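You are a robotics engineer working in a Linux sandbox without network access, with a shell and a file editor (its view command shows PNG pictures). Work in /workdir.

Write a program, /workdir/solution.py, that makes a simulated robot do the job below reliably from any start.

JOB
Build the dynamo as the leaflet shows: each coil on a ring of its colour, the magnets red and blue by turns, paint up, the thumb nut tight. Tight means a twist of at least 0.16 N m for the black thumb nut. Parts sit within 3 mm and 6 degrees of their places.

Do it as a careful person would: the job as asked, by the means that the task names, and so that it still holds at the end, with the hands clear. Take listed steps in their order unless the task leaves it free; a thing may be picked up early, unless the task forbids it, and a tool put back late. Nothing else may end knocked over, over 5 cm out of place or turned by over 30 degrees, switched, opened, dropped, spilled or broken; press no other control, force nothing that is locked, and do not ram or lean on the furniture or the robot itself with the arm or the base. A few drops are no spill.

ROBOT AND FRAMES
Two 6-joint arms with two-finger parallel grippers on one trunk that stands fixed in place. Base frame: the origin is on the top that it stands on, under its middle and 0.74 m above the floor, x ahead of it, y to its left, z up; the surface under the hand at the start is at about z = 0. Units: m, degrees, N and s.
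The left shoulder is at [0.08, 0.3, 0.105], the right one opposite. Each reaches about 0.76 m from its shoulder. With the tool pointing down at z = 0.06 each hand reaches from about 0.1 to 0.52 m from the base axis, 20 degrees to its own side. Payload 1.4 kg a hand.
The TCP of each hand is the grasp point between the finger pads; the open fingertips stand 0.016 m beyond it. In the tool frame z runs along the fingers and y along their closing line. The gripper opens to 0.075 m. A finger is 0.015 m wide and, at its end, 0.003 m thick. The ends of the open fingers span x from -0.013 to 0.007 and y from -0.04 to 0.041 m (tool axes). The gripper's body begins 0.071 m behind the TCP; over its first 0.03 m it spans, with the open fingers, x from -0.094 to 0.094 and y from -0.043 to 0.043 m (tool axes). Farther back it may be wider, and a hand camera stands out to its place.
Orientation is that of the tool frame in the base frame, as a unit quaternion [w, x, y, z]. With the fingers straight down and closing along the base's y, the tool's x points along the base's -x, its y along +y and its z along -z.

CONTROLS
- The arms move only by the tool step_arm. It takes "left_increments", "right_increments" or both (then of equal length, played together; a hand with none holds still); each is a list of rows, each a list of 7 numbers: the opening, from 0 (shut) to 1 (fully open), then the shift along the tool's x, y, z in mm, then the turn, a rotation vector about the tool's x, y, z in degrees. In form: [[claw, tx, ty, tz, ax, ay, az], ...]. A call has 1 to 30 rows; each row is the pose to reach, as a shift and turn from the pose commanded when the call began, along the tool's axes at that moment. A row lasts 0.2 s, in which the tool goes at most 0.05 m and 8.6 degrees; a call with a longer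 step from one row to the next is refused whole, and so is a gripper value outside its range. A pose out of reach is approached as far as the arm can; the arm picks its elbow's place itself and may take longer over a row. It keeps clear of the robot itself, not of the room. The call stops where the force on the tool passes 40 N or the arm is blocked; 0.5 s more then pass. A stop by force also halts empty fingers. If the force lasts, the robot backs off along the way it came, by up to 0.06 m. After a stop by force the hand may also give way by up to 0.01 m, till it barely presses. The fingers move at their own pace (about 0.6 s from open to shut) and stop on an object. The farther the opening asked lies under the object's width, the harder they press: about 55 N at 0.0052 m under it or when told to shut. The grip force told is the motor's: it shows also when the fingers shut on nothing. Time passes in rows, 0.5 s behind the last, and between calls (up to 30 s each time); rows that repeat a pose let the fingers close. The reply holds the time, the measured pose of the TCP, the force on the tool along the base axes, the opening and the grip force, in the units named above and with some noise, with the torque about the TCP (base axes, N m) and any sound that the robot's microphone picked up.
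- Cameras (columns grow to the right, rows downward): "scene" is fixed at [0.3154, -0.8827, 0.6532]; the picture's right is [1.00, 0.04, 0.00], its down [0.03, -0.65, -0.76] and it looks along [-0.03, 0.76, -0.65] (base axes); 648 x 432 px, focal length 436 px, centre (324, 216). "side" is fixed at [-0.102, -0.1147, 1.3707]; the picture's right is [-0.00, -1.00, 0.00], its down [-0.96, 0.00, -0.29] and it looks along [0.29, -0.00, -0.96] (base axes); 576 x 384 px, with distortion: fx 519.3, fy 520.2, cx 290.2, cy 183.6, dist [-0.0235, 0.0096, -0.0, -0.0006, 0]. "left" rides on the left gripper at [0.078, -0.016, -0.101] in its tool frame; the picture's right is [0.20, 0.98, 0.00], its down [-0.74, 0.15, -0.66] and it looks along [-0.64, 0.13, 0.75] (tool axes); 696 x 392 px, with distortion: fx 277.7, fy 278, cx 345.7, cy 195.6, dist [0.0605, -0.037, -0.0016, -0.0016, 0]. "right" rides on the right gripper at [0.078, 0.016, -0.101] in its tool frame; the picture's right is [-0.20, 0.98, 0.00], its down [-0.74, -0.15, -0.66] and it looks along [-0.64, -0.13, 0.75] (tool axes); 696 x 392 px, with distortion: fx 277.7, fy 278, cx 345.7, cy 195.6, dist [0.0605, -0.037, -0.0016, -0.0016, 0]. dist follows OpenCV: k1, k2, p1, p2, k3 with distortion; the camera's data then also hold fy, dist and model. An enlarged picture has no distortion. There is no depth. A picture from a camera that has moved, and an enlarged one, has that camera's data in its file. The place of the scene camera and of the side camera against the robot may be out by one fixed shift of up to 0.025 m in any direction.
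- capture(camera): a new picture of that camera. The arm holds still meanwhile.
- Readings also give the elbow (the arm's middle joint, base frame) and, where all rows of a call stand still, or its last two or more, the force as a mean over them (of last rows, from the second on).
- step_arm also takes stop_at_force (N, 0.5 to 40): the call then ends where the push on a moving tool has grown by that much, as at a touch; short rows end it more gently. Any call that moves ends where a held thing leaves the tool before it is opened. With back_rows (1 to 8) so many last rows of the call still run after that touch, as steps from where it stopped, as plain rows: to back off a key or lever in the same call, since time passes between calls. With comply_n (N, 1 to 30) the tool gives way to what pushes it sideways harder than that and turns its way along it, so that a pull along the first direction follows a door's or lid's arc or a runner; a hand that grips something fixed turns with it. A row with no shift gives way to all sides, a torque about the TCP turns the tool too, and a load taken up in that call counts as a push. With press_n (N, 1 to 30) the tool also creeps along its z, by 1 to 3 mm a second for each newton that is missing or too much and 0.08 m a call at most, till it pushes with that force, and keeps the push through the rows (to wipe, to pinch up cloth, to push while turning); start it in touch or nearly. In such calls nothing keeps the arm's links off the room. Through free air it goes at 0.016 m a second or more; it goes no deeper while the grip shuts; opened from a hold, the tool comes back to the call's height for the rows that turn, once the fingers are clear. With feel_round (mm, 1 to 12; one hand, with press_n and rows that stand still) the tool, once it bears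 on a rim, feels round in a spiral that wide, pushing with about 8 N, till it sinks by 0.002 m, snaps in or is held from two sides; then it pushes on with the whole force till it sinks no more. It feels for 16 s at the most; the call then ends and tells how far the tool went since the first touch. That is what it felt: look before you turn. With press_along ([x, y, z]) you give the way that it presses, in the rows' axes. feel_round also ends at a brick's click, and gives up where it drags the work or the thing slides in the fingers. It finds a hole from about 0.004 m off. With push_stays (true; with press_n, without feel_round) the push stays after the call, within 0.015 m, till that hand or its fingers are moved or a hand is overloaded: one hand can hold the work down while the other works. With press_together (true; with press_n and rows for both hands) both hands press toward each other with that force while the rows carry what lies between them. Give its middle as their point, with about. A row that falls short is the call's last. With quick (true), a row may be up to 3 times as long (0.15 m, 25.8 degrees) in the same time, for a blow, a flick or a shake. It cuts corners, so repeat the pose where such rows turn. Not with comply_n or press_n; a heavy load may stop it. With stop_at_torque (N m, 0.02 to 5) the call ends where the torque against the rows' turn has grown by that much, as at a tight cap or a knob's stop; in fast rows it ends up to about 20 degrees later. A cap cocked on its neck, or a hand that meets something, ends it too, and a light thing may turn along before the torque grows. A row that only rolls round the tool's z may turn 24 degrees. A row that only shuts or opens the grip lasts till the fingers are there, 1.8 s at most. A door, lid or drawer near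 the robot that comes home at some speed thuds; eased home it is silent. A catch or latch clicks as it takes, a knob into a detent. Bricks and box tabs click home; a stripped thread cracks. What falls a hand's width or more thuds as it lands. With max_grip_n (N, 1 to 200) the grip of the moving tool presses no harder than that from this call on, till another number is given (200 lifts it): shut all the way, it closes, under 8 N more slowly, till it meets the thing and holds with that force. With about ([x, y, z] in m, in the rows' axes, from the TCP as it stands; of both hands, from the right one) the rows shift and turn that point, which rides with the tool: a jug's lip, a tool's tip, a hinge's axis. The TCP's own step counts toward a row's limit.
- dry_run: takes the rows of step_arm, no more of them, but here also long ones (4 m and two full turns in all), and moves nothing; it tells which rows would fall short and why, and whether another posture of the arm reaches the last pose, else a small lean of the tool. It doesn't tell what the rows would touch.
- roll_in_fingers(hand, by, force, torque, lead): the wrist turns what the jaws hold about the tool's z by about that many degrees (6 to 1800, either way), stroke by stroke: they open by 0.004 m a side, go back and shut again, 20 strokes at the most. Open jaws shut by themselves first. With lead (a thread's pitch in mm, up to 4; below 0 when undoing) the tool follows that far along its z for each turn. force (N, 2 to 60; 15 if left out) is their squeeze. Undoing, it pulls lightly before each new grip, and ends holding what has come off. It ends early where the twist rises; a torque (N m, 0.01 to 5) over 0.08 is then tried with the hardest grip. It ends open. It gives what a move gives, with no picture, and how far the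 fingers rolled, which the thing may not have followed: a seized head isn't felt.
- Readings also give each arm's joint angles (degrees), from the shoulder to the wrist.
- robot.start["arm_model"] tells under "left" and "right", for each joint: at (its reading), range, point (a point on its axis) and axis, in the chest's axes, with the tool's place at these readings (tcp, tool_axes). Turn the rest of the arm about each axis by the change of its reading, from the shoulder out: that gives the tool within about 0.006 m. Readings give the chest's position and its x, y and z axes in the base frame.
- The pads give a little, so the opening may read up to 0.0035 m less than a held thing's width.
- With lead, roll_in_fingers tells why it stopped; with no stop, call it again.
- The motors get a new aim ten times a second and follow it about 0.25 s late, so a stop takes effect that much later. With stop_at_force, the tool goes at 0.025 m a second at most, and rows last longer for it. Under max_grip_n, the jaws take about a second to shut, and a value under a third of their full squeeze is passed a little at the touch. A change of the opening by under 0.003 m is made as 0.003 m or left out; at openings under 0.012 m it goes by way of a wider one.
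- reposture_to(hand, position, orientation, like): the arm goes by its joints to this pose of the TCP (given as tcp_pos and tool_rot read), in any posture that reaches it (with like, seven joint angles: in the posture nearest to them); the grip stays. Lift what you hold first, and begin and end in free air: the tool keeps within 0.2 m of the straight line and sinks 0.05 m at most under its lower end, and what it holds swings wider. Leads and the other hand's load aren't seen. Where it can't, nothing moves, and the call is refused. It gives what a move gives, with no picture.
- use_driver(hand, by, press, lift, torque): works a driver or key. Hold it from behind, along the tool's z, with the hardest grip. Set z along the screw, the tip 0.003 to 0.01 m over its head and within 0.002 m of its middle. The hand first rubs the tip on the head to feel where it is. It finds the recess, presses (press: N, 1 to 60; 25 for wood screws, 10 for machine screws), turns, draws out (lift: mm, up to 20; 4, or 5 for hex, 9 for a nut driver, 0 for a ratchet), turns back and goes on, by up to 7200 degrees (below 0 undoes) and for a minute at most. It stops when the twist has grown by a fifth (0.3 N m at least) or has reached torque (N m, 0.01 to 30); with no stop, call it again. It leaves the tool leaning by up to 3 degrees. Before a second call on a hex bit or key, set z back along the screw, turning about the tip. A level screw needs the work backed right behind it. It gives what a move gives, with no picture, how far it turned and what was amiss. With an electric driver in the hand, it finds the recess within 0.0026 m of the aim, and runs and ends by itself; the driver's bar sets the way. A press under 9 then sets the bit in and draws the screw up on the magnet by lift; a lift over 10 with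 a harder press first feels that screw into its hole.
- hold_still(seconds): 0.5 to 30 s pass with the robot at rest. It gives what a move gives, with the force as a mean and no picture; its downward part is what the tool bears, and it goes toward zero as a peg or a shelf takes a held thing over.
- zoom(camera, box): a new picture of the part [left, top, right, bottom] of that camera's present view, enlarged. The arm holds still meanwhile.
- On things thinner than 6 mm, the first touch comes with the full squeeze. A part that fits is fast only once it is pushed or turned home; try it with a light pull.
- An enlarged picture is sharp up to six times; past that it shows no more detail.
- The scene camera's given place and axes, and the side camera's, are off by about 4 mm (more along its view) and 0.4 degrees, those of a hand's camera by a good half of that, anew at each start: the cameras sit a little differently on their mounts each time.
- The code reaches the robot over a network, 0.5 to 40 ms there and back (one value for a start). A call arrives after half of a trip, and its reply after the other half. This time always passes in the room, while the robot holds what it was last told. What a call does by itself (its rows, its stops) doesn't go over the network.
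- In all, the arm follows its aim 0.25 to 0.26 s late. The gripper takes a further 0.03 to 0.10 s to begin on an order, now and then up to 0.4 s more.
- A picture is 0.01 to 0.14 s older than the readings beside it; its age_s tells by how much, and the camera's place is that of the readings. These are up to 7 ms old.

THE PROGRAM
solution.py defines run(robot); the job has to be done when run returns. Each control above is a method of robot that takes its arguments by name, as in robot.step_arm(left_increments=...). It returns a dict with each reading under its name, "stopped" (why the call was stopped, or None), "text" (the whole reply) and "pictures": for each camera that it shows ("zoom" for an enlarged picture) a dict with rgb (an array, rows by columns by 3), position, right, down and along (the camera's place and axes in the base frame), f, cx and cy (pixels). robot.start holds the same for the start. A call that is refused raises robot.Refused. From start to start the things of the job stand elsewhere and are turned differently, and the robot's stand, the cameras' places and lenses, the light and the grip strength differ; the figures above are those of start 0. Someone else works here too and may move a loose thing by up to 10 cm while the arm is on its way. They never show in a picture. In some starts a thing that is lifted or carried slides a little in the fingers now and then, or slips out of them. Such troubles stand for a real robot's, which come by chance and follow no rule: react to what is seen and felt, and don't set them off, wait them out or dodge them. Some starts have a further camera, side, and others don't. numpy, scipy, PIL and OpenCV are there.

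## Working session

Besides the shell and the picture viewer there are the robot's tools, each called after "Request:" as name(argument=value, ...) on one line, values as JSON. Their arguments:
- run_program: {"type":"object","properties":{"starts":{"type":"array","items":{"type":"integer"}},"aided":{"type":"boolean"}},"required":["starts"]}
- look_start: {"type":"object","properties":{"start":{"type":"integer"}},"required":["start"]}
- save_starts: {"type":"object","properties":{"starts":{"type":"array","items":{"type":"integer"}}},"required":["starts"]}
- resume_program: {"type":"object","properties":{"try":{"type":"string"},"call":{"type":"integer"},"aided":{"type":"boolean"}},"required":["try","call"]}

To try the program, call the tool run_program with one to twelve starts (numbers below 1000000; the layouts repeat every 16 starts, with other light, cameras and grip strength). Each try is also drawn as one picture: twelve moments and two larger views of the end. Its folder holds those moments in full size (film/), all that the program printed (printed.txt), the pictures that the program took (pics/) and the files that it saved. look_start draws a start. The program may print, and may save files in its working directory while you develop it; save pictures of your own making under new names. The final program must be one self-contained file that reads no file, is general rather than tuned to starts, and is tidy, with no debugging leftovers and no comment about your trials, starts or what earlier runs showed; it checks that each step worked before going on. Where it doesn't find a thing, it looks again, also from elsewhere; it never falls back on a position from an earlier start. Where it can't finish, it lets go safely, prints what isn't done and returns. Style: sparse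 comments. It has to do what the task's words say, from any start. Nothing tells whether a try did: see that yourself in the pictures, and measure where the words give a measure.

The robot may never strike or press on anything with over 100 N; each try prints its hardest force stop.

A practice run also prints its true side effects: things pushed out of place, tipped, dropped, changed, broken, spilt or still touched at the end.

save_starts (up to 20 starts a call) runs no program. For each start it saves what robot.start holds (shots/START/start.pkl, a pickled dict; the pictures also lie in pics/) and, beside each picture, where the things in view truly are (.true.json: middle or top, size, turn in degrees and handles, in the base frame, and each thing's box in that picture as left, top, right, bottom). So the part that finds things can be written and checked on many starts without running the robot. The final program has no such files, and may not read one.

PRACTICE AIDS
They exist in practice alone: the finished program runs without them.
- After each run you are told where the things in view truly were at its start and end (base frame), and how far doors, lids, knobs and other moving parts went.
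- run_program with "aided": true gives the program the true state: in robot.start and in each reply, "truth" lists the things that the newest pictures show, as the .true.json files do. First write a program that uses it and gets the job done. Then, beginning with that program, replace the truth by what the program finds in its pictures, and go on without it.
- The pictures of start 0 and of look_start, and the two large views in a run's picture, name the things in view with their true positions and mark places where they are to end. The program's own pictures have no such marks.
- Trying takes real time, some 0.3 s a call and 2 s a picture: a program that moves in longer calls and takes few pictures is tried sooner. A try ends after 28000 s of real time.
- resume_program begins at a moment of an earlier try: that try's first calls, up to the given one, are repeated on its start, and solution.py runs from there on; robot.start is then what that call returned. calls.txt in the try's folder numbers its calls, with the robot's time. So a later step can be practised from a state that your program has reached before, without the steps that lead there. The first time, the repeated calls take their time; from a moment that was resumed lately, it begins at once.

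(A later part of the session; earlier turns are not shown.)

```bash
cd /workdir && cat p1_geo.py p2_vis.py
```

```text
"""Builds the pedal desk dynamo. Lengths are in mm; a pose is a 4 x 4 matrix."""
import re
from collections import namedtuple
from functools import lru_cache
from itertools import combinations

import cv2
import numpy as np
from scipy.ndimage import gaussian_filter1d, minimum_filter1d
from scipy.optimize import linear_sum_assignment
from scipy.spatial.transform import Rotation

UP = np.array([0.0, 0.0, 1.0])


class Trouble(Exception):
    """A step did not work and may be tried again."""


class GiveUp(Exception):
    """The job cannot be finished."""


def frame(place=(0, 0, 0), axes=None):
    pose = np.eye(4)
    pose[:3, 3] = place
    if axes is not None:
        pose[:3, :3] = axes
    return pose


def raised(pose, mm):
    return frame(UP * mm) @ pose


def turn(vector):
    return cv2.Rodrigues(np.asarray(vector, float))[0]


def turn_of(axes):
    return Rotation.from_matrix(axes[:3, :3]).as_rotvec()


def about_z(degrees):
    return turn([0, 0, np.radians(degrees)])


def between(a, b):
    """The shortest turn that takes the direction a to b."""
    axis = np.cross(a, b)
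    size = np.linalg.norm(axis)
    return turn((axis / size if size > 1e-9 else np.array([1.0, 0, 0])) * np.arctan2(size, a @ b))


def angle(a, b):
    return np.degrees(np.arctan2(np.linalg.norm(np.cross(a, b)), a @ b))


def inverse(pose):
    return frame(-pose[:3, :3].T @ pose[:3, 3], pose[:3, :3].T)


def apply(pose, points):
    return np.asarray(points, float) @ pose[:3, :3].T + pose[:3, 3]


def wrap(degrees, period=360):
    return (degrees + period / 2) % period - period / 2


def bearing_of(vector):
    return np.degrees(np.arctan2(vector[1], vector[0]))


def polar(radius, degrees, z=0.0):
    a = np.radians(degrees)
    return np.stack(np.broadcast_arrays(radius * np.cos(a), radius * np.sin(a), z), -1)


def apart(a, b):
    return float(np.hypot(a[0] - b[0], a[1] - b[1]))


# A rim is a level circle on a part (origin: the middle of its foot). The part's own colour is
# found `inset` mm from it. `arc` is the stretch in view: its middle, counted from the side
# that faces the camera, and its half width. Only plain rims serve for the first, wide search.
Rim = namedtuple('Rim', 'radius z inset arc plain rough x y', defaults=(True, 0.0, 0.0, 0.0))
Solid = namedtuple('Solid', 'x y radius foot top')
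Probe = namedtuple('Probe', 'tone radius z arc x y', defaults=(0.0, 0.0))
Shape = namedtuple('Shape', 'radius height rims probes solids', defaults=((),))
ALL, NEAR, FAR = (0, 180), (0, 62), (180, 85)

PLATE_TOP, PEG_TOP, SHAFT_TOP = 12.0, 32.0, 73.3
DISC_TOP, POCKET_TOP = 3.8, 10.9
PEGS = polar(54.0, np.arange(6) * 60.0)
POCKETS = polar(55.0, np.arange(4) * 90.0)


def coil_shape(colour):
    rims = [Rim(18, 18, -5, FAR), Rim(7.5, 18, 5, ALL), Rim(18, 18, -5, NEAR, False),
            Rim(18, 16, None, NEAR, False), Rim(18, 0, None, NEAR, False)]
    return Shape(18, 18, rims, [[Probe(colour, 10, 18, ALL), Probe(colour, 16, 18, ALL)],
                                [Probe('-' + colour, 21, 18, FAR)]])


def magnet_shape(colour):
    rims = [Rim(12.5, 15, -4, FAR), Rim(12.5, 5.7, -2.5, NEAR), Rim(12.5, 15, -4, NEAR, False),
            Rim(12.33, 0, None, NEAR, False)]
    return Shape(12.5, 16, rims, [[Probe(colour, 4, 16, ALL), Probe(colour, 10.5, 16, ALL)],
                                  [Probe('-' + colour, 15, 16, FAR), Probe('-' + colour, 12.5, 2, NEAR)]])


def stator_shape():
    rims = [Rim(83.27, PLATE_TOP, -3, ALL, False)]
    for x, y, _ in PEGS:
        rims += [Rim(22.6, PLATE_TOP, -2.5, ALL, x=x, y=y), Rim(14.15, PLATE_TOP, 2.5, ALL, False, x=x, y=y)]
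    probes = [[Probe('paint', 20.3, PLATE_TOP, ALL, x, y) for x, y, _ in PEGS],
              [Probe('dark', 25, PLATE_TOP, ALL, x, y) for x, y, _ in PEGS],
              [Probe('dark', 80, PLATE_TOP, ALL)], [Probe('-dark', 88, PLATE_TOP, FAR), Probe('-dark', 90, 0, NEAR)]]
    solids = [Solid(0, 0, 5, 0, SHAFT_TOP)] + [Solid(x, y, 6.75, 0, PEG_TOP) for x, y, _ in PEGS]
    return Shape(85, PLATE_TOP, rims, probes, solids)


def rotor_shape():
    rims = [Rim(75, DISC_TOP, -2, ALL), Rim(20.96, 26, -2.2, ALL), Rim(16.6, 26, 2.2, ALL)]
    for x, y, _ in POCKETS:
        rims += [Rim(16.2, POCKET_TOP, -1.1, ALL, x=x, y=y), Rim(14, POCKET_TOP, 1.1, ALL, x=x, y=y)]
    probes = [[Probe('orange', 72, DISC_TOP, ALL), Probe('orange', 30, DISC_TOP, ALL)],
              [Probe('-orange', 79, DISC_TOP, FAR), Probe('-orange', 79, 0, NEAR)]]
    solids = [Solid(0, 0, 21, 0, 26)] + [Solid(x, y, 16.2, 0, POCKET_TOP) for x, y, _ in POCKETS]
    return Shape(75, DISC_TOP, rims, probes, solids)


SHAPES = {
    'stator': stator_shape(),
    'rotor': rotor_shape(),
    'yellow': coil_shape('yellow'), 'green': coil_shape('green'), 'white': coil_shape('white'),
    'red': magnet_shape('red'), 'blue': magnet_shape('blue'),
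    'sleeve': Shape(9, 24, [Rim(9, 24, -1.5, ALL), Rim(6.05, 24, 1.5, NEAR), Rim(5.5, 23.3, -2, FAR),
                            Rim(9, 0, -2, NEAR)],
                    [[Probe('brass', 9, 4, (0, 45)), Probe('brass', 9, 12, (0, 45)), Probe('brass', 9, 20, (0, 45))],
                     [Probe('dim', 3, 24, ALL)], [Probe('-dark', 7.5, 24, ALL)],
                     [Probe('-brass', 12, 24, FAR), Probe('-brass', 12, 0, NEAR)]]),
    'bearing': Shape(15, 9, [Rim(12.55, 9, -2.1, ALL), Rim(8.3, 9, 2.1, ALL), Rim(5.55, 8.5, None, NEAR, False)],
                     [[Probe('dark', 10.4, 9, ALL)], [Probe('-dark', 7, 9, ALL), Probe('-dark', 13.8, 9, ALL)]]),
    'nut': Shape(16, 15, [Rim(15.5, 15, -4, FAR, rough=0.5), Rim(5.4, 15, 4, ALL),
                          Rim(15.5, 4, -2, NEAR, rough=0.5)],
                 [[Probe('dark', 7.5, 15, ALL), Probe('dark', 13.5, 15, ALL)],
                  [Probe('-dark', 19, 15, FAR), Probe('-dark', 22, 2, NEAR)]]),
}

TONES = {
    'wood': lambda a, b, v: (abs(a) < 0.14) & (abs(b) < 0.24) & (v > -0.85),
    'yellow': lambda a, b, v: (abs(a) < 0.22) & (b > 0.45) & (v > 0.0),
    'green': lambda a, b, v: (a < -0.6) & (b > -0.2) & (v > -0.8),
    'white': lambda a, b, v: (a < -0.1) & (a > -0.45) & (b < -0.2) & (b > -0.65) & (v > 0.08),
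    'paper': lambda a, b, v: (a < -0.08) & (a > -0.45) & (b < -0.2) & (b > -0.65) & (v > -0.5),
    'red': lambda a, b, v: (a > 0.45) & (b < 0.05) & (v > -0.9),
    'blue': lambda a, b, v: (a < -0.3) & (b < -0.65),
    'orange': lambda a, b, v: (a > 0.38) & (b > 0.1),
    'brass': lambda a, b, v: (a > -0.08) & (a < 0.5) & (b > 0.3) & (v < 0.2),
    'dark': lambda a, b, v: (v < -0.75) & (abs(a) < 0.6),
    'dim': lambda a, b, v: v < -0.5,
    'gold': lambda a, b, v: (a > -0.25) & (a < 0.5) & (b > 0.3),
    'steel': lambda a, b, v: (abs(a + 0.2) < 0.25) & (abs(b + 0.35) < 0.3) & (v > -0.75),
    'black': lambda a, b, v: (abs(a + 0.1) < 0.45) & (b > -0.9) & ((v < -0.75) | (v < -0.15) & (b < -0.25)),
}


def log_tones(rgb):
    level = np.log(rgb + 8.0)
    return np.stack([level[..., 0] - level[..., 1], level[..., 1] - level[..., 2], level.max(-1)], -1)


class View:
    """A picture with its camera. `blind` marks what the robot's own hand hides."""

    def __init__(self, picture, wood=None):
        self.rgb = np.asarray(picture['rgb'], np.float32)
        self.size = np.array(self.rgb.shape[1::-1])
        u, _, vt = np.linalg.svd(np.array([picture['right'], picture['down'], picture['along']], float).T)
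        self.pose = frame(np.array(picture['position']) * 1000, u @ vt)
        self.reading, self.width = None, 0.0
        self.focal = np.array([picture['f'], picture.get('fy') or picture['f']], float)
        self.centre = np.array([picture['cx'], picture['cy']], float) - 0.5
        self.lens = picture.get('dist')
        self.blind = np.zeros(self.rgb.shape[:2], np.uint8)
        self.tones = log_tones(cv2.GaussianBlur(self.rgb, (0, 0), 0.6))
        self.masks = {}
        self.wood = self.wood_tone() if wood is None else wood

    def wood_tone(self):
        tones = self.tones[::4, ::4].reshape(-1, 3)
        a, b, v = tones.T
        likely = (a > 0.08) & (a < 0.36) & (b > 0.2) & (b < 0.62) & (v > 4.1)
        return np.median(tones[likely], 0) if likely.sum() > 300 else np.array([0.21, 0.38, 4.9])

    @property
    def eye(self):
        return self.pose[:3, 3]

    def mask(self, tone):
        if tone not in self.masks:
            if tone[0] == '-':
                self.masks[tone] = ~self.mask(tone[1:])
            elif tone == 'paint':
                self.masks[tone] = self.mask('yellow') | self.mask('green') | self.mask('white')
            else:
                self.masks[tone] = TONES[tone](*np.moveaxis(self.tones - self.wood, -1, 0))
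        return self.masks[tone]

    def bend(self, flat):
        if self.lens is None:
            return flat
        k1, k2, p1, p2, k3 = self.lens
        x, y = np.clip(flat[..., 0], -2, 2), np.clip(flat[..., 1], -2, 2)
        r2 = np.minimum(x * x + y * y, 2.3)
        gain = r2 * (k1 + r2 * (k2 + r2 * k3))
        return flat + np.stack([x * gain + 2 * p1 * x * y + p2 * (r2 + 2 * x * x),
                                y * gain + 2 * p2 * x * y + p1 * (r2 + 2 * y * y)], -1)

    def project(self, points):
        seen = (points - self.eye) @ self.pose[:3, :3]
        return self.bend(seen[..., :2] / np.maximum(seen[..., 2:], 1.0)) * self.focal + self.centre

    def on_level(self, pixels, z):
        bent = (np.asarray(pixels, float) - self.centre) / self.focal
        flat = bent
        for _ in range(4):
            flat = flat + bent - self.bend(flat)
        rays = np.concatenate([flat, np.ones_like(flat[..., :1])], -1) @ self.pose[:3, :3].T
        return self.eye + rays * (z - self.eye[2]) / np.minimum(rays[..., 2:], -0.02)

    def scale_at(self, point):
        return self.focal[0] / max((point - self.eye) @ self.pose[:3, 2], 1.0)

    def lookup(self, pixels):
        """Row and column of each pixel, and whether the picture shows it."""
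        whole = np.rint(np.clip(pixels, -9, 9999)).astype(int)
        inside = ((whole >= 2) & (whole < self.size - 2)).all(-1)
        cols, rows = np.moveaxis(np.clip(whole, 0, self.size - 1), -1, 0)
        return rows, cols, inside & (self.blind[rows, cols] == 0)

    def colours(self, pixels):
        pixels = pixels.astype(np.float32)
        return cv2.remap(self.rgb, pixels[..., 0], pixels[..., 1], cv2.INTER_LINEAR, borderMode=cv2.BORDER_REPLICATE)

    def cover(self, points):
        hull = cv2.convexHull(np.clip(self.project(points), -5000, 5000).astype(np.int32))
        cv2.fillConvexPoly(self.blind, hull, 1)


def hidden(points, eye, solids, margin=0.6):
    """Which points lie behind one of the upright cylinders, seen from the eye."""
    rise = np.maximum(eye[2] - points[..., 2], 1.0)
    way = eye[:2] - points[..., :2]
    result = np.zeros(points.shape[:-1], bool)
    for x, y, radius, foot, top in solids:
        offset = np.array([x, y]) - points[..., :2]
        first = np.maximum(foot - points[..., 2], 0) / rise
        last = (top - points[..., 2]) / rise
        share = np.clip((offset * way).sum(-1) / np.maximum((way * way).sum(-1), 1e-6), first, last)
        gap = np.linalg.norm(offset - share[..., None] * way, axis=-1)
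        result |= (last > first + 1e-3) & (gap < radius + margin)
    return result


def arc_angles(item, eye, count):
    middle, half = item.arc
    return bearing_of(eye[:2] - (item.x, item.y)) + middle + half * (2 * np.arange(count) + 1 - count) / count


def likeness(view, groups, pose, shifts, solids=()):
    """How well the tones round each shifted place match the probes, from 0 to 1."""
    eye = apply(inverse(pose), view.eye)
    score = np.ones(len(shifts))
    for group in groups:
        hits, seen, total = np.zeros(len(shifts)), np.zeros(len(shifts)), 0
        for probe in group:
            count = int(np.clip(probe.radius * probe.arc[1] / 150, 5, 28))
            points = polar(probe.radius, arc_angles(probe, eye, count), probe.z) + (probe.x, probe.y, 0)
            points = points[~hidden(points, eye, solids, 0.0)]
            rows, cols, shown = view.lookup(view.project(apply(pose, points[None] + shifts[:, None])))
            hits += (view.mask(probe.tone)[rows, cols] & shown).sum(1)
            seen += shown.sum(1)
            total += len(points)
        score *= hits / np.maximum(seen, max(0.35 * total, 1))
    return score


def outline_match(view, rims, pose, shifts, width, solids=()):
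    """How much of the rims has an edge within `width` mm at each shifted place, from 0 to 1."""
    eye = apply(inverse(pose), view.eye)
    sides = []
    for rim in rims:
        angles = arc_angles(rim, eye, 16)
        points = np.array([polar(rim.radius + side * (width + rim.rough), angles, rim.z) for side in (-1, 1)])
        points += (rim.x, rim.y, 0)
        sides.append(points[:, ~hidden(points.mean(0), eye, solids)])
    pixels = [view.project(apply(pose, points[None] + shifts[:, None])) for points in np.concatenate(sides, 1)]
    if not pixels[0].size:
        return np.zeros(len(shifts))
    shown = view.lookup(pixels[0])[2] & view.lookup(pixels[1])[2]
    contrast = np.linalg.norm(view.colours(pixels[0]) - view.colours(pixels[1]), axis=-1)
    return (shown * contrast ** 2 / (contrast ** 2 + 200)).sum(1) / np.maximum(shown.sum(1), shown.shape[1] / 2)


def grid(span, step):
    line = np.arange(-round(span / step), round(span / step) + 1) * step
    return np.stack([*np.meshgrid(line, line), np.zeros((len(line),) * 2)], -1).reshape(-1, 3)


def best_shift(view, groups, pose, span, step, solids=()):
    """Slides the probes over the part's own level; gives the best pose and its score."""
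    shifts = grid(span, step)
    score = likeness(view, groups, pose, shifts, solids)
    best = shifts[np.argmax(score)]
    plateau = (score >= score.max() - 0.03) & (np.linalg.norm(shifts - best, axis=1) < 4 * step)
    return pose @ frame(shifts[plateau].mean(0)), float(score.max())


def height_over(view, tone, radius, pose):
    """How far above its place a part stands whose seat fixes its axis, from the far edge of its top."""
    heights = np.arange(-4, 12, 0.5)
    probes = [[Probe(tone, radius - 1.3, 15, ALL)], [Probe('-' + tone, radius + 1.3, 15, FAR)]]
    score = likeness(view, probes, pose, heights[:, None] * UP)
    return heights[score > score.max() - 0.1].mean() if score.max() > 0.7 else None


def find_edges(view, rim, pose, reach, solids):
    """Searches across a rim for its edge; gives the points, where they show, and the normals."""
    eye = apply(inverse(pose), view.eye)
    middle = np.array([rim.x, rim.y, 0.0])
    scale = view.scale_at(apply(pose, middle))
    angles = arc_angles(rim, eye, int(np.clip(rim.radius * scale * rim.arc[1] / 110, 12, 96)))
    points = polar(rim.radius, angles, rim.z) + middle
    pixels = view.project(apply(pose, points))
    tangent = view.project(apply(pose, polar(rim.radius, angles + 0.1, rim.z) + middle)) - pixels
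    tangent /= np.maximum(np.linalg.norm(tangent, axis=1, keepdims=True), 1e-9)
    normal = np.stack([-tangent[:, 1], tangent[:, 0]], -1) * np.sign(rim.inset or 1)
    span = max((reach + rim.rough) * scale, 1.5)
    shown = ~hidden(points, eye, solids)
    for side in (-1, 0, 1):
        shown &= view.lookup(pixels + side * min(span, 4) * normal)[2]
    if shown.sum() < 3:
        return np.zeros((0, 3)), np.zeros((0, 2)), np.zeros((0, 2)), np.zeros(0, bool)
    points, pixels, tangent, normal, angles = (v[shown] for v in (points, pixels, tangent, normal, angles))
    step = max(0.5, span / 16)
    steps = np.arange(-int(span / step) - 7, int(span / step) + 8) * step
    line = pixels[:, None] + steps[None, :, None] * normal[:, None]
    profile = sum(view.colours(line + side * tangent[:, None]) for side in (-1, 0, 1)) / 3
    slope = np.linalg.norm(profile[:, 8:-4] - profile[:, 4:-8], axis=2)
    weight = np.exp(-0.7 * (steps[6:-6] / span) ** 2) * view.lookup(line[:, 6:-6])[2]
    if rim.inset:
        face = view.colours(view.project(apply(pose, polar(rim.radius + rim.inset, angles, rim.z) + middle))[None])
        off = log_tones(profile[:, :-12] + 20) - log_tones(np.median(face[0], 0) + 20)
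        weight = weight / (1 + ((off / (0.35, 0.35, 0.4)) ** 2).sum(-1))
    peak = (slope[:, 1:-1] >= slope[:, :-2]) & (slope[:, 1:-1] >= slope[:, 2:])
    worth = (slope * weight)[:, 1:-1] * peak
    row, at = np.arange(len(points)), worth.argmax(1) + 1
    before, top, after = (slope[row, at + k] for k in (-1, 0, 1))
    fine = np.clip(0.5 * (after - before) / np.maximum(2 * top - before - after, 1e-6), -1, 1)
    return points, pixels + (steps[at + 6] + fine * step)[:, None] * normal, normal, (top > 5) & (worth.max(1) > 0.7)


# The share of the points on the plain rims that lie on an edge, their number, and that share for all rims.
Fit = namedtuple('Fit', 'pose quality count support', defaults=(0.0, 0, 0.0))


def better(a, b):
    return b if b.quality + b.support > a.quality + a.support else a


def fit(view, shape, pose, reaches, slack=(8.0, 5.0), solids=()):
    """Fits the shape's rims to the edges in the view. `slack`: the trust in the pose, mm and degrees."""
    solids = list(shape.solids) + list(solids)
    stiffness = np.repeat([1 / slack[0], 1 / np.radians(slack[1])], 3)
    first, scale = pose, view.scale_at(pose[:3, 3])
    for reach in reaches:
        rims = [rim for rim in shape.rims if rim.plain or reach < 0.7]
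        edges = [find_edges(view, rim, pose, reach, solids) for rim in rims]
        points, pixels, normal, clear = (np.concatenate(column) for column in zip(*edges))
        sizes = [len(edge[0]) for edge in edges]
        rough = np.repeat([rim.rough for rim in rims], sizes)
        plain = np.repeat([rim.plain for rim in rims], sizes)
        spread = np.maximum(reach * scale / 4, 0.45) + 1.5 * rough * scale
        for _ in range(4):
            world = apply(pose, points)
            shown = view.project(world)
            miss = ((pixels - shown) * normal).sum(1)
            along = np.stack([((view.project(world + axis * 0.1) - shown) * normal).sum(1) * 10
                              for axis in np.eye(3)], -1)
            rows = np.hstack([along, np.cross(world - pose[:3, 3], along)])
            weight = clear / (spread ** 2 + miss ** 2) * spread ** 2 / (spread ** 2 + 0.3 * miss ** 2)
            drift = np.append(pose[:3, 3] - first[:3, 3], turn_of(pose[:3, :3] @ first[:3, :3].T))
            change = np.linalg.solve(np.diag(stiffness ** 2) + rows.T @ (rows * weight[:, None]),
                                     rows.T @ (miss * weight) - stiffness ** 2 * drift)
            pose = frame(pose[:3, 3] + change[:3], turn(change[3:]) @ pose[:3, :3])
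    good = clear & (abs(miss) < 0.6 + (0.08 + 1.4 * rough) * scale)
    return Fit(pose, (good & plain).sum() / max(plain.sum(), 1), int(plain.sum()), good.sum() / max(len(good), 1))


def locate(view, shape, pose, span, slack, solids=()):
    """The best fit of the shape within about `span` mm of the pose."""
    solids = list(solids)
    shifts = grid(span, 1.0)
    tone = likeness(view, shape.probes, pose, shifts, solids)
    hiding = solids + list(shape.solids)
    scores = []
    for depth in (0.0, -0.03, 0.03):
        start = frame((pose[:3, 3] - view.eye) * depth) @ pose
        match = outline_match(view, shape.rims, start, shifts * (1 + depth), 0.8, hiding)
        scores += [(score, start, shift * (1 + depth), shift)
                   for score, shift in zip(match * (3 + tone), shifts)]
    best, tried = Fit(pose), []
    for _, start, step, shift in sorted(scores, key=lambda score: -score[0]):
        if all(np.linalg.norm(shift - other) > 1.5 for other in tried):
            tried.append(shift)
            best = better(best, fit(view, shape, start @ frame(step), (1.5, 1.0, 0.6, 0.5), slack, solids))
            if min(best.quality, best.support + 0.15) > 0.88 or len(tried) > 5:
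                break
    return best


def locate_wheel(view, shape, pose, span, slack, solids=()):
    """For the stator and the rotor: the rims round the axis give the place, then the others the heading."""
    hub = [rim for rim in shape.rims if rim.x == rim.y == 0]
    first = [rim for rim in shape.rims if rim.x > 0 and abs(rim.y) < 1]
    count = (len(shape.rims) - len(hub)) // len(first)
    if span > 8:
        pose = best_shift(view, shape.probes[-2:], pose, span, max(span / 30, 1.5), solids)[0]
    pose = locate(view, shape._replace(rims=[rim._replace(plain=True) for rim in hub]), pose, 7, slack, solids).pose
    headings = np.arange(360) - 180 // count
    match = outline_match(view, [rim._replace(x=0, y=0) for rim in first], pose, polar(first[0].x, headings), 1.0)
    pose = pose @ frame(axes=about_z(headings[match.reshape(count, -1).sum(0).argmax()]))
    best = Fit(pose)
    for off in (0, 2.3, -2.3):
        best = better(best, fit(view, shape, pose @ frame(axes=about_z(off)), (1.5, 1, 0.6, 0.5), slack, solids))
        if best.quality > 0.88:
            break
    return best


def find(view, kind, pose, span, slack, solids=()):
    search = locate_wheel if kind in ('stator', 'rotor') else locate
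    return search(view, SHAPES[kind], pose, span, slack, solids)


# A part seen from any side: the tones that give it away, the least score of a true match, its
# cylinders (radius, foot, top), and bands of tone that face down (-1), outward (0) or up (1).
Band = namedtuple('Band', 'tone radius z facing')
Skin = namedtuple('Skin', 'tones least bodies bands')


def bands(tone, radii, heights, facing):
    return [Band(tone, radius, z, facing) for radius in radii for z in heights]


def both_ends(tone, radii, height):
    return bands(tone, radii, [0], -1) + bands(tone, radii, [height], 1)


SKINS = {
    **{colour: Skin((colour, 'orange'), 0.21, [(18, 0, 18)],
                    both_ends(colour, [10, 15.5], 18) + bands(colour, [18], [1, 17], 0)
                    + bands('orange', [17], [5, 9, 13], 0)) for colour in ('yellow', 'green', 'white')},
    **{colour: Skin((colour,), 0.3, [(12.5, 0, 15.5)],
                    bands('black', [5, 10], [0], -1) + bands('black', [12.5], [2.5], 0)
                    + bands(colour, [5, 10], [16], 1) + bands(colour, [12.5], [8, 13], 0)) for colour in ('red', 'blue')},
    'sleeve': Skin(('gold',), 0.42, [(9, 0, 24)], both_ends('gold', [7.5], 24) + bands('gold', [9], [3, 9, 15, 21], 0)),
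    'bearing': Skin(('steel', 'dark'), 0.32, [(15, 0, 9)], both_ends('steel', [7, 13.8], 9) + both_ends('dark', [10, 11], 9)),
    'nut': Skin(('black',), 0.53, [(15.7, 4, 15), (9, 0, 4)],
                bands('black', [13], [4], -1) + bands('black', [7.5], [0], -1) + bands('black', [8, 13], [15], 1)
                + bands('black', [15], [7, 12], 0)),
    'rotor': Skin(('orange',), 0.2, [(75, 0, DISC_TOP), (21, DISC_TOP, 26)],
                  bands('orange', [35, 55, 70], [DISC_TOP], 1) + bands('orange', [19], [26], 1)
                  + bands('-orange', [3], [19], 1)),
}


def skin_match(views, skin, middles, axes, width):
    """How well parts with these middles and axes match the views in tone and outline, from 0 to 1."""
    half = max(top for _, _, top in skin.bodies) / 2
    sums = np.zeros((4, len(middles)))
    for view in views:
        sight = view.eye - middles
        distance = np.linalg.norm(sight, axis=1, keepdims=True)
        end_on = (sight * axes).sum(1, keepdims=True) / distance
        near = sight - axes * end_on * distance
        near /= np.maximum(np.linalg.norm(near, axis=1, keepdims=True), 1e-6)
        across = np.cross(axes, near)

        def pixels(radius, angles, z):
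            ring = polar(radius, angles)[None]
            return view.project(middles[:, None] + ring[..., :1] * near[:, None] + ring[..., 1:2] * across[:, None]
                                + (z - half + 0 * end_on)[..., None] * axes[:, None])

        for tone, radius, z, facing in skin.bands:
            angles = np.arange(0, 360, 45) if facing else np.linspace(-55, 55, 5)
            weight = np.maximum(facing * end_on, 0) if facing else np.sqrt(1 - np.minimum(end_on ** 2, 1))
            rows, cols, shown = view.lookup(pixels(radius, angles, z))
            sums[0] += (weight * view.mask(tone)[rows, cols] * shown).mean(1)
            sums[1] += (weight * np.maximum(shown, 0.3)).mean(1)
        way = np.sign(end_on)
        for radius, foot, top in skin.bodies:
            middle, reach = (foot + top) / 2, (top - foot) / 2
            for angles, side in ((np.linspace(110, 250, 7), way), (np.linspace(-70, 70, 7), -way), ((-88, 88), 0 * way)):
                inner, outer = (pixels(radius + grow, angles, middle + side * (reach + grow)) for grow in (-width, width))
                shown = view.lookup(inner)[2] & view.lookup(outer)[2]
                contrast = (np.log((view.colours(inner) + 12) / (view.colours(outer) + 12)) ** 2).sum(-1)
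                sums[2] += radius * (shown * contrast / (contrast + 0.15)).sum(1)
                sums[3] += radius * np.maximum(shown, 0.3).sum(1)
    return (sums[0] / np.maximum(sums[1], 1e-6)) ** 2 * sums[2] / sums[3]


def toned_places(views, kind, near):
    """Places in the air round `near` that show the part's tones in all views."""
    places = (grid(130, 4) + (*near[:2], 0) + np.arange(6, 76, 4)[:, None, None] * UP).reshape(-1, 3)
    worth, seen = np.ones(len(places)), np.zeros(len(places))
    for view in views:
        own = np.any([view.mask(tone) for tone in SKINS[kind].tones], 0)
        size = SHAPES[kind].radius * view.scale_at(near)
        inner, outer = (cv2.blur(np.float32(own & (view.blind == 0)), (1 + int(size * share),) * 2) for share in (1.3, 4))
        rows, cols, shown = view.lookup(view.project(places))
        worth = np.where(shown, np.minimum(worth, (inner - 0.7 * outer)[rows, cols]), worth)
        seen += shown
    return places, worth * (seen > 1)


def locate_fallen(views, kind, near, bodies):
    """The best pose, in any attitude, of a part that has come to rest near a place, and its score.

    A random search that narrows down. `bodies` are the known things, which it may lie on but not in.
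    """
    skin, random = SKINS[kind], np.random.default_rng(0)
    radius, half = SHAPES[kind].radius, max(top for _, _, top in skin.bodies) / 2

    def gap(points):
        level, rise = (np.hypot(points[:, :1] - bodies[:, 0], points[:, 1:2] - bodies[:, 1]) - bodies[:, 2],
                       points[:, 2:] - bodies[:, 4])
        return np.hypot(np.maximum(level, 0), np.maximum(rise, 0)).min(1)

    places, worth = toned_places(views, kind, near)
    worth *= (gap(places) > 3) & ((places[:, 2] < radius + 6) | (gap(places) < radius + 25))
    places = places[np.argsort(-worth)[:np.clip((worth > 0.4 * worth.max()).sum(), 1, 1500)]]
    middles = places[random.integers(len(places), size=12000)]
    axes = np.zeros_like(middles) + UP
    for mm, spread, width in ((1.5, 2, 3), (3, 0.4, 2.5), (2.5, 0.3, 2), (2, 0.2, 1.5), (1.3, 0.12, 1.2),
                              (0.8, 0.07, 1), (0.5, 0.04, 1)):
        moved = random.random((len(middles), 1)) > 0.05
        middles = middles + moved * random.normal(0, mm, middles.shape)
        axes = (axes + moved * random.normal(0, spread, axes.shape)) * np.sign(random.random(moved.shape) - 0.1)
        steep, room = abs(axes[:, 2]) > 0.7 * np.linalg.norm(axes, axis=1), gap(middles)
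        alone = room > np.hypot(radius, half) + 4
        square = alone | (random.random(len(axes)) < 0.2)
        axes[square] *= np.where(steep[square, None], UP, 1 - UP)
        axes /= np.linalg.norm(axes, axis=1, keepdims=True)
        rest = np.where(steep, half, radius)[alone]
        middles[alone, 2] = np.clip(middles[alone, 2], rest - 3, rest + 3)
        possible = (room > min(radius, half) - 3) & (steep | (kind != 'rotor'))
        scores = skin_match(views, skin, middles, axes, width) * possible * (0.88 + 0.12 * square)
        order = np.argsort(-scores)[:1500]
        cells = np.rint(np.hstack([middles[order] / (4 * mm), axes[order] / max(2 * spread, 0.3)]))
        kept = order[np.sort(np.unique(cells, axis=0, return_index=True)[1])[:int(60 * mm)]]
        score, middles, axes = scores[kept[0]], np.repeat(middles[kept], 40, 0), np.repeat(axes[kept], 40, 0)
    return frame(middles[0] - half * axes[0], between(UP, axes[0])), score
```

```bash
cd /workdir && cat p3_arm.py
```

```text
FLIP = np.diag([-1.0, 1.0, -1.0])
TIP, FULL_WIDTH = 16.0, 75.0
UPPER_ARM, FOREARM = 264.0, 252.2
Posture = namedtuple('Posture', 'points axes spare')


def pointing_down(yaw, lean=0.0):
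    """Tool axes with the fingers down. The camera looks toward `yaw`; `lean` tips the fingers that way."""
    return about_z(yaw) @ turn([0, -np.radians(lean), 0]) @ FLIP


def finger_section(z):
    """The back edge and the thickness of a finger at this place along the tool."""
    return np.interp(z, (-56, 10, TIP), (-94, -10, -6)), np.interp(z, (-56, -8, TIP), (27, 7.2, 3))


def hand_hulls(width, behind=-94.0):
    """Convex pieces of the hand as its camera sees it, in the tool frame, cut off at x = `behind`."""
    hulls = []
    for side in (-1, 1):
        for levels in ((TIP, 10, -8), (-8, -62)):
            hulls.append([(x, side * (width / 2 + y), z) for z in levels
                          for x in (7, max(finger_section(z)[0], behind)) for y in (0, finger_section(z)[1])])
    half = max(width / 2 + 30, 50)
    hulls.append([(x, y, z) for x in (12, -94) for y in (-half, half) for z in (-60, -100)])
    return [np.array(hull, float) for hull in hulls]


@lru_cache(None)
def hand_points(width):
    """Points all over the fingers, the gripper's body, its camera and the wrist, in the tool frame."""
    points = []
    for z in np.linspace(TIP, -56, 13):
        back, thick = finger_section(z)
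        for x in np.linspace(7, back, 2 + int((7 - back) / 12)):
            points += [(x, side * (width / 2 + thick), z) for side in (-1, 1)]
        points += [(x, side * width / 2, z) for x in (7, back) for side in (-1, 1)]
    half = max(width / 2 + 27, 45)
    points += [(x, y, -62) for x in np.linspace(-94, 12, 8) for y in np.linspace(-half, half, 9)]
    points += [(x, y, -75) for x in np.linspace(25, 100, 6) for y in np.linspace(-42, 42, 6)]
    rings = [polar(45, np.arange(0, 360, 30), z) - (43, 0, 0) for z in (-130, -200, -270)]
    return np.vstack([points] + rings)


class Arm:
    """One arm. `tool` is where the hand truly is: the reading, corrected by the joints' offsets."""

    def __init__(self, robot, name):
        self.robot, self.name = robot, name
        start = robot.start
        self.base = (np.array(start['chest position']) + start['arm_model'][name]['point'][0] * np.array([1, 1, 0]))
        self.base *= 1000
        self.offsets = np.zeros(6)
        self.note(start)
        self.opening = FULL_WIDTH
        self.wide = View(start['pictures'][name])
        self.mount = inverse(self.reading) @ self.wide.pose
        self.wood = None
        self.tips_found = False
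        self.load, self.load_width = None, 0.0
        self.home = self.pose_at((-12 if name == 'right' else 0, 235, 150, 0, 0, 0))
        self.parked = False

    def note(self, reply):
        w, x, y, z = reply[self.name + '_tool_rot']
        self.reading = frame(np.array(reply[self.name + '_tcp_pos']) * 1000,
                             Rotation.from_quat([x, y, z, w]).as_matrix())
        self.width = reply[self.name + '_grip_width'] * 1000
        self.force = np.array(reply[self.name + '_ft_force'])
        self.torque = np.array(reply[self.name + '_wrist_torque'])
        self.stopped = reply['stopped']

    def posture(self, pose):
        """The joints' axes at a pose of the tool, and the degrees left to the nearest joint limit."""
        cross = apply(pose, (-43.5, 0, -166.6))
        heading = bearing_of(cross - self.base)
        out, side, along = polar(1, heading), polar(1, heading + 90), pose[:3, 2]
        link = along - (along @ side) * side
        link /= np.linalg.norm(link)
        shoulder, wrist = self.base + 20 * out, cross - 74 * link
        span = np.linalg.norm(wrist - shoulder)

        def pitch(vector):
            return np.degrees(np.arctan2(vector @ out, vector[2]))

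        spread = (UPPER_ARM ** 2 + span ** 2 - FOREARM ** 2) / (2 * UPPER_ARM * span)
        upper = pitch(wrist - shoulder) - np.degrees(np.arccos(np.clip(spread, -1, 1)))
        elbow = shoulder + turn(side * np.radians(upper)) @ UP * UPPER_ARM
        fore = pitch(wrist - elbow) + 13.8
        rock = np.cross(side, link)
        spare = min(88 - abs(wrap(pitch(link) - fore)), 175 - fore + upper, fore - upper - 35,
                    118 - angle(rock, pose[:3, 0]))
        return Posture(np.array([self.base, shoulder, elbow, wrist, cross, cross]),
                       np.array([UP, side, side, side, rock, along]), spare)

    def bent(self, pose, offsets):
        points, axes, _ = self.posture(pose)
        for point, axis, offset in zip(points[::-1], axes[::-1], offsets[::-1]):
            twist = turn(axis * offset)
            pose = frame(point - twist @ point, twist) @ pose
        return pose

    @property
    def tool(self):
        return self.bent(self.reading, self.offsets)

    pose = tool

    def spare(self, pose):
        return self.posture(self.bent(pose, -self.offsets)).spare

    def within_reach(self, pose):
        """The pose, leaned outward as far as the wrist needs."""
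        side = polar(1, bearing_of(pose[:3, 3] - self.base) + 90)
        for lean in range(0, 40, 2):
            leaned = frame(pose[:3, 3], turn(-side * np.radians(lean)) @ pose[:3, :3])
            if self.spare(leaned) > 2:
                return leaned
        return pose

    def stance(self, pose):
        """A pose as bearing, radius and height about the base, then roll and tilt."""
        axes = pose[:3, :3] @ FLIP
        tilt = between(UP, axes[:, 2])
        yaw = bearing_of((tilt.T @ axes)[:, 0])
        heading = bearing_of(pose[:3, 3] - self.base)
        return np.array([heading, apart(pose[:3, 3], self.base), pose[2, 3], wrap(yaw - heading),
                         *(about_z(-heading) @ turn_of(tilt))[:2]])

    def pose_at(self, stance):
        heading, radius, z, roll, *tilt = stance
        place = polar(radius, heading, z) + self.base * (1, 1, 0)
        return frame(place, about_z(heading) @ turn([*tilt, 0]) @ pointing_down(roll))

    def rows(self, poses):
        back = inverse(self.reading)
        steps = [back @ self.bent(pose, -self.offsets) for pose in poses]
        return [[self.opening / FULL_WIDTH, *step[:3, 3].tolist(), *np.degrees(turn_of(step)).tolist()]
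                for step in steps]

    def send(self, rows, **options):
        try:
            self.note(self.robot.step_arm(**{self.name + '_increments': rows}, **options))
        except self.robot.Refused as reason:
            raise Trouble(f'a move of the {self.name} arm was refused ({reason})') from None

    def stay(self, count=1, **options):
        self.send([[self.opening / FULL_WIDTH, 0, 0, 0, 0, 0, 0]] * count, **options)

    def follow(self, corners, pace=40.0, **options):
        """Goes smoothly along a chain of poses, at most `pace` mm a row."""
        corners = [self.tool] + list(corners)
        steps = [inverse(a) @ b for a, b in zip(corners, corners[1:])]
        lengths = [max(np.linalg.norm(step[:3, 3]) / pace, np.degrees(np.linalg.norm(turn_of(step))) / 7.5, 1e-6)
                   for step in steps]
        marks = np.append(0, np.cumsum(lengths))
        count = int(np.ceil(marks[-1] + min(marks[-1], 2)))
        speeds = np.minimum(np.minimum(np.arange(count) + 1, count - np.arange(count)), 3.0)
        while marks[-1] * speeds.max() / speeds.sum() > 1:
            speeds = np.insert(speeds, len(speeds) // 2, speeds.max())
        poses = []
        for mark in np.cumsum(speeds) / speeds.sum() * marks[-1]:
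            k = min(np.searchsorted(marks, mark) - 1, len(steps) - 1)
            share = (mark - marks[k]) / lengths[k]
            poses.append(corners[k] @ frame(steps[k][:3, 3] * share, turn(turn_of(steps[k]) * share)))
        for chunk in np.array_split(np.arange(len(poses)), 1 + (len(poses) - 1) // 23):
            self.send(self.rows(poses[max(chunk[0] - 1, 0):chunk[-1] + 1]), **options)
            if self.stopped:
                break

    def settle(self, goal):
        for _ in range(2):
            miss = goal[:3, 3] - self.tool[:3, 3]
            if np.linalg.norm(miss) < 1.2:
                break
            self.follow([frame(0.75 * miss) @ self.tool], 15.0)

    def creep(self, goal):
        """A fine move that always ends from above and from one side, to take up the joints' play and friction."""
        back = polar(4, bearing_of(goal[:3, 3] - self.base) - 90, 6)
        step = inverse(self.tool) @ goal
        if np.linalg.norm(step[:3, 3]) > 15 or np.linalg.norm(turn_of(step)) > np.radians(5):
            self.follow([raised(self.tool, 4), frame(back) @ goal], 10.0)
        self.send(self.rows([frame(back * share) @ goal for share in (0.6, 1, 0.8, 0.55, 0.3, 0.13, 0)]))
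        self.check_hold()
        if self.stopped or self.force[2] > 14:
            raise Trouble(f'something is in the way of the {self.name} hand')

    def twist(self, centre, roll, **options):
        """Rolls the upright hand about a point."""
        start = self.stance(self.tool)[3]
        rolls = np.linspace(start, roll, int(abs(roll - start) / 7.2) + 2)[1:]
        self.send(self.rows([self.upright(centre, each) for each in rolls]), **options)

    def upright(self, place, roll):
        return frame(place, pointing_down(bearing_of(place - self.base) + roll))

    def roll_range(self, place):
        rolls = [roll for roll in range(-80, 81, 5) if self.spare(self.upright(place, roll)) > 2.5]
        if len(rolls) < 5:
            raise Trouble(f'the {self.name} wrist has no room to turn')
        return rolls[0], rolls[-1]

    def grip(self, opening, force=None):
        self.opening = min(opening, FULL_WIDTH)
        self.stay(**({} if force is None else {'max_grip_n': force}))

    def take(self, part):
        part.put(part.pose, self)
        part.local[1, 3] = 0
        self.load, self.load_width = part, self.width

    def holds(self):
        return self.width > self.load_width - 4

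    def check_hold(self):
        if self.load is not None and (not self.holds() or 'left the tool' in (self.stopped or '')):
            raise Trouble(f'the {self.load.kind} slipped out of the fingers')

    def aim(self, view):
        """Sets the view's camera from the present calibration; gives the change."""
        before, tool = view.pose, self.bent(view.reading, self.offsets)
        view.pose = tool @ self.mount
        return view.pose @ inverse(before)

    def look(self, points=None):
        """A picture of the hand camera: all of it, or enlarged round the points."""
        if points is None:
            view = View(self.robot.capture(camera=self.name)['pictures'][self.name], self.wood)
        else:
            self.wide.pose = self.tool @ self.mount
            size = self.wide.size
            pixels = np.clip(self.wide.project(np.asarray(points, float)), 0, size)
            low, high = pixels.min(0), pixels.max(0)
            half = size * np.clip(((high - low) / size).max(), 0.19, 1.0) / 2
            middle = np.clip((low + high) / 2, half, size - half)
            box = np.rint([*(middle - half), *(middle + half)]).astype(int).tolist()
            view = View(self.robot.zoom(camera=self.name, box=box)['pictures']['zoom'], self.wood)
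        view.reading, view.width = self.reading, self.width
        self.aim(view)
        self.mask_hand(view)
        return view

    def mask_hand(self, view, behind=-94.0):
        tool = view.pose @ inverse(self.mount)
        view.blind[:] = 0
        for hull in hand_hulls(view.width, behind):
            view.cover(apply(tool, hull))
        grow = 1 + 2 * int(np.ceil(0.6 * view.scale_at(tool[:3, 3])))
        view.blind = cv2.dilate(view.blind, np.ones((grow, grow), np.uint8))

    def find_fingertips(self):
        """Corrects the camera's place on the hand by the outline of the open fingers."""
        if self.tips_found:
            return
        points, ways = [], []
        for side in (-1, 1):
            for z in np.linspace(13, -5, 10):
                points.append((7, side * (self.width / 2 + finger_section(z)[1]), z))
                ways.append((0, side, 0))
            points += [(7, side * (self.width / 2 + y), TIP) for y in (1.5, 2.0)] * 2
            ways += [(0, 0, 1)] * 4
        points, ways = np.array(points), np.array(ways)
        view = self.look(apply(self.tool, [(7, y, z) for y in (-52, 52) for z in (-12, 30)]))
        view.pose = self.mount.copy()
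        line = np.arange(-8.0, 8.1)
        shifts = np.stack(np.meshgrid(line, line, line[::2]), -1).reshape(-1, 3) @ view.pose[:3, :3].T
        inner, outer = (np.log(view.colours(view.project(points + side * ways - shifts[:, None])).sum(-1) + 20)
                        for side in (-1, 1))
        view.pose[:3, 3] += shifts[np.clip(outer - inner, -0.3, 0.3).sum(1).argmax()]
        steps = np.arange(-1.5, 1.5, 0.05)
        normals = np.cross(points - view.eye, np.where(ways[:, 2:] > 0, (0, 1, 0), ways * 0.175 - (0, 0, 1)))
        normals /= np.linalg.norm(normals, axis=1, keepdims=True)
        for _ in range(3):
            light = view.colours(view.project(points[:, None] + steps[None, :, None] * ways[:, None])).sum(-1)
            rise = np.gradient(gaussian_filter1d(light, 3), axis=1)
            misses, shift = -steps[rise.argmax(1)] * (ways * normals).sum(1), np.zeros(3)
            for _ in range(6):
                weight = (rise.max(1) > 2.5) / (1 + ((misses - normals @ shift) / 0.3) ** 2)
                shift = np.linalg.solve(normals.T @ (normals * weight[:, None]) + 0.002 * np.eye(3),
                                        normals.T @ (misses * weight))
            view.pose[:3, 3] += shift
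        if min(weight[:14].mean(), weight[14:].mean()) > 0.7 and weight[ways[:, 2] > 0].mean() > 0.3:
            self.mount, self.tips_found = view.pose, True
```

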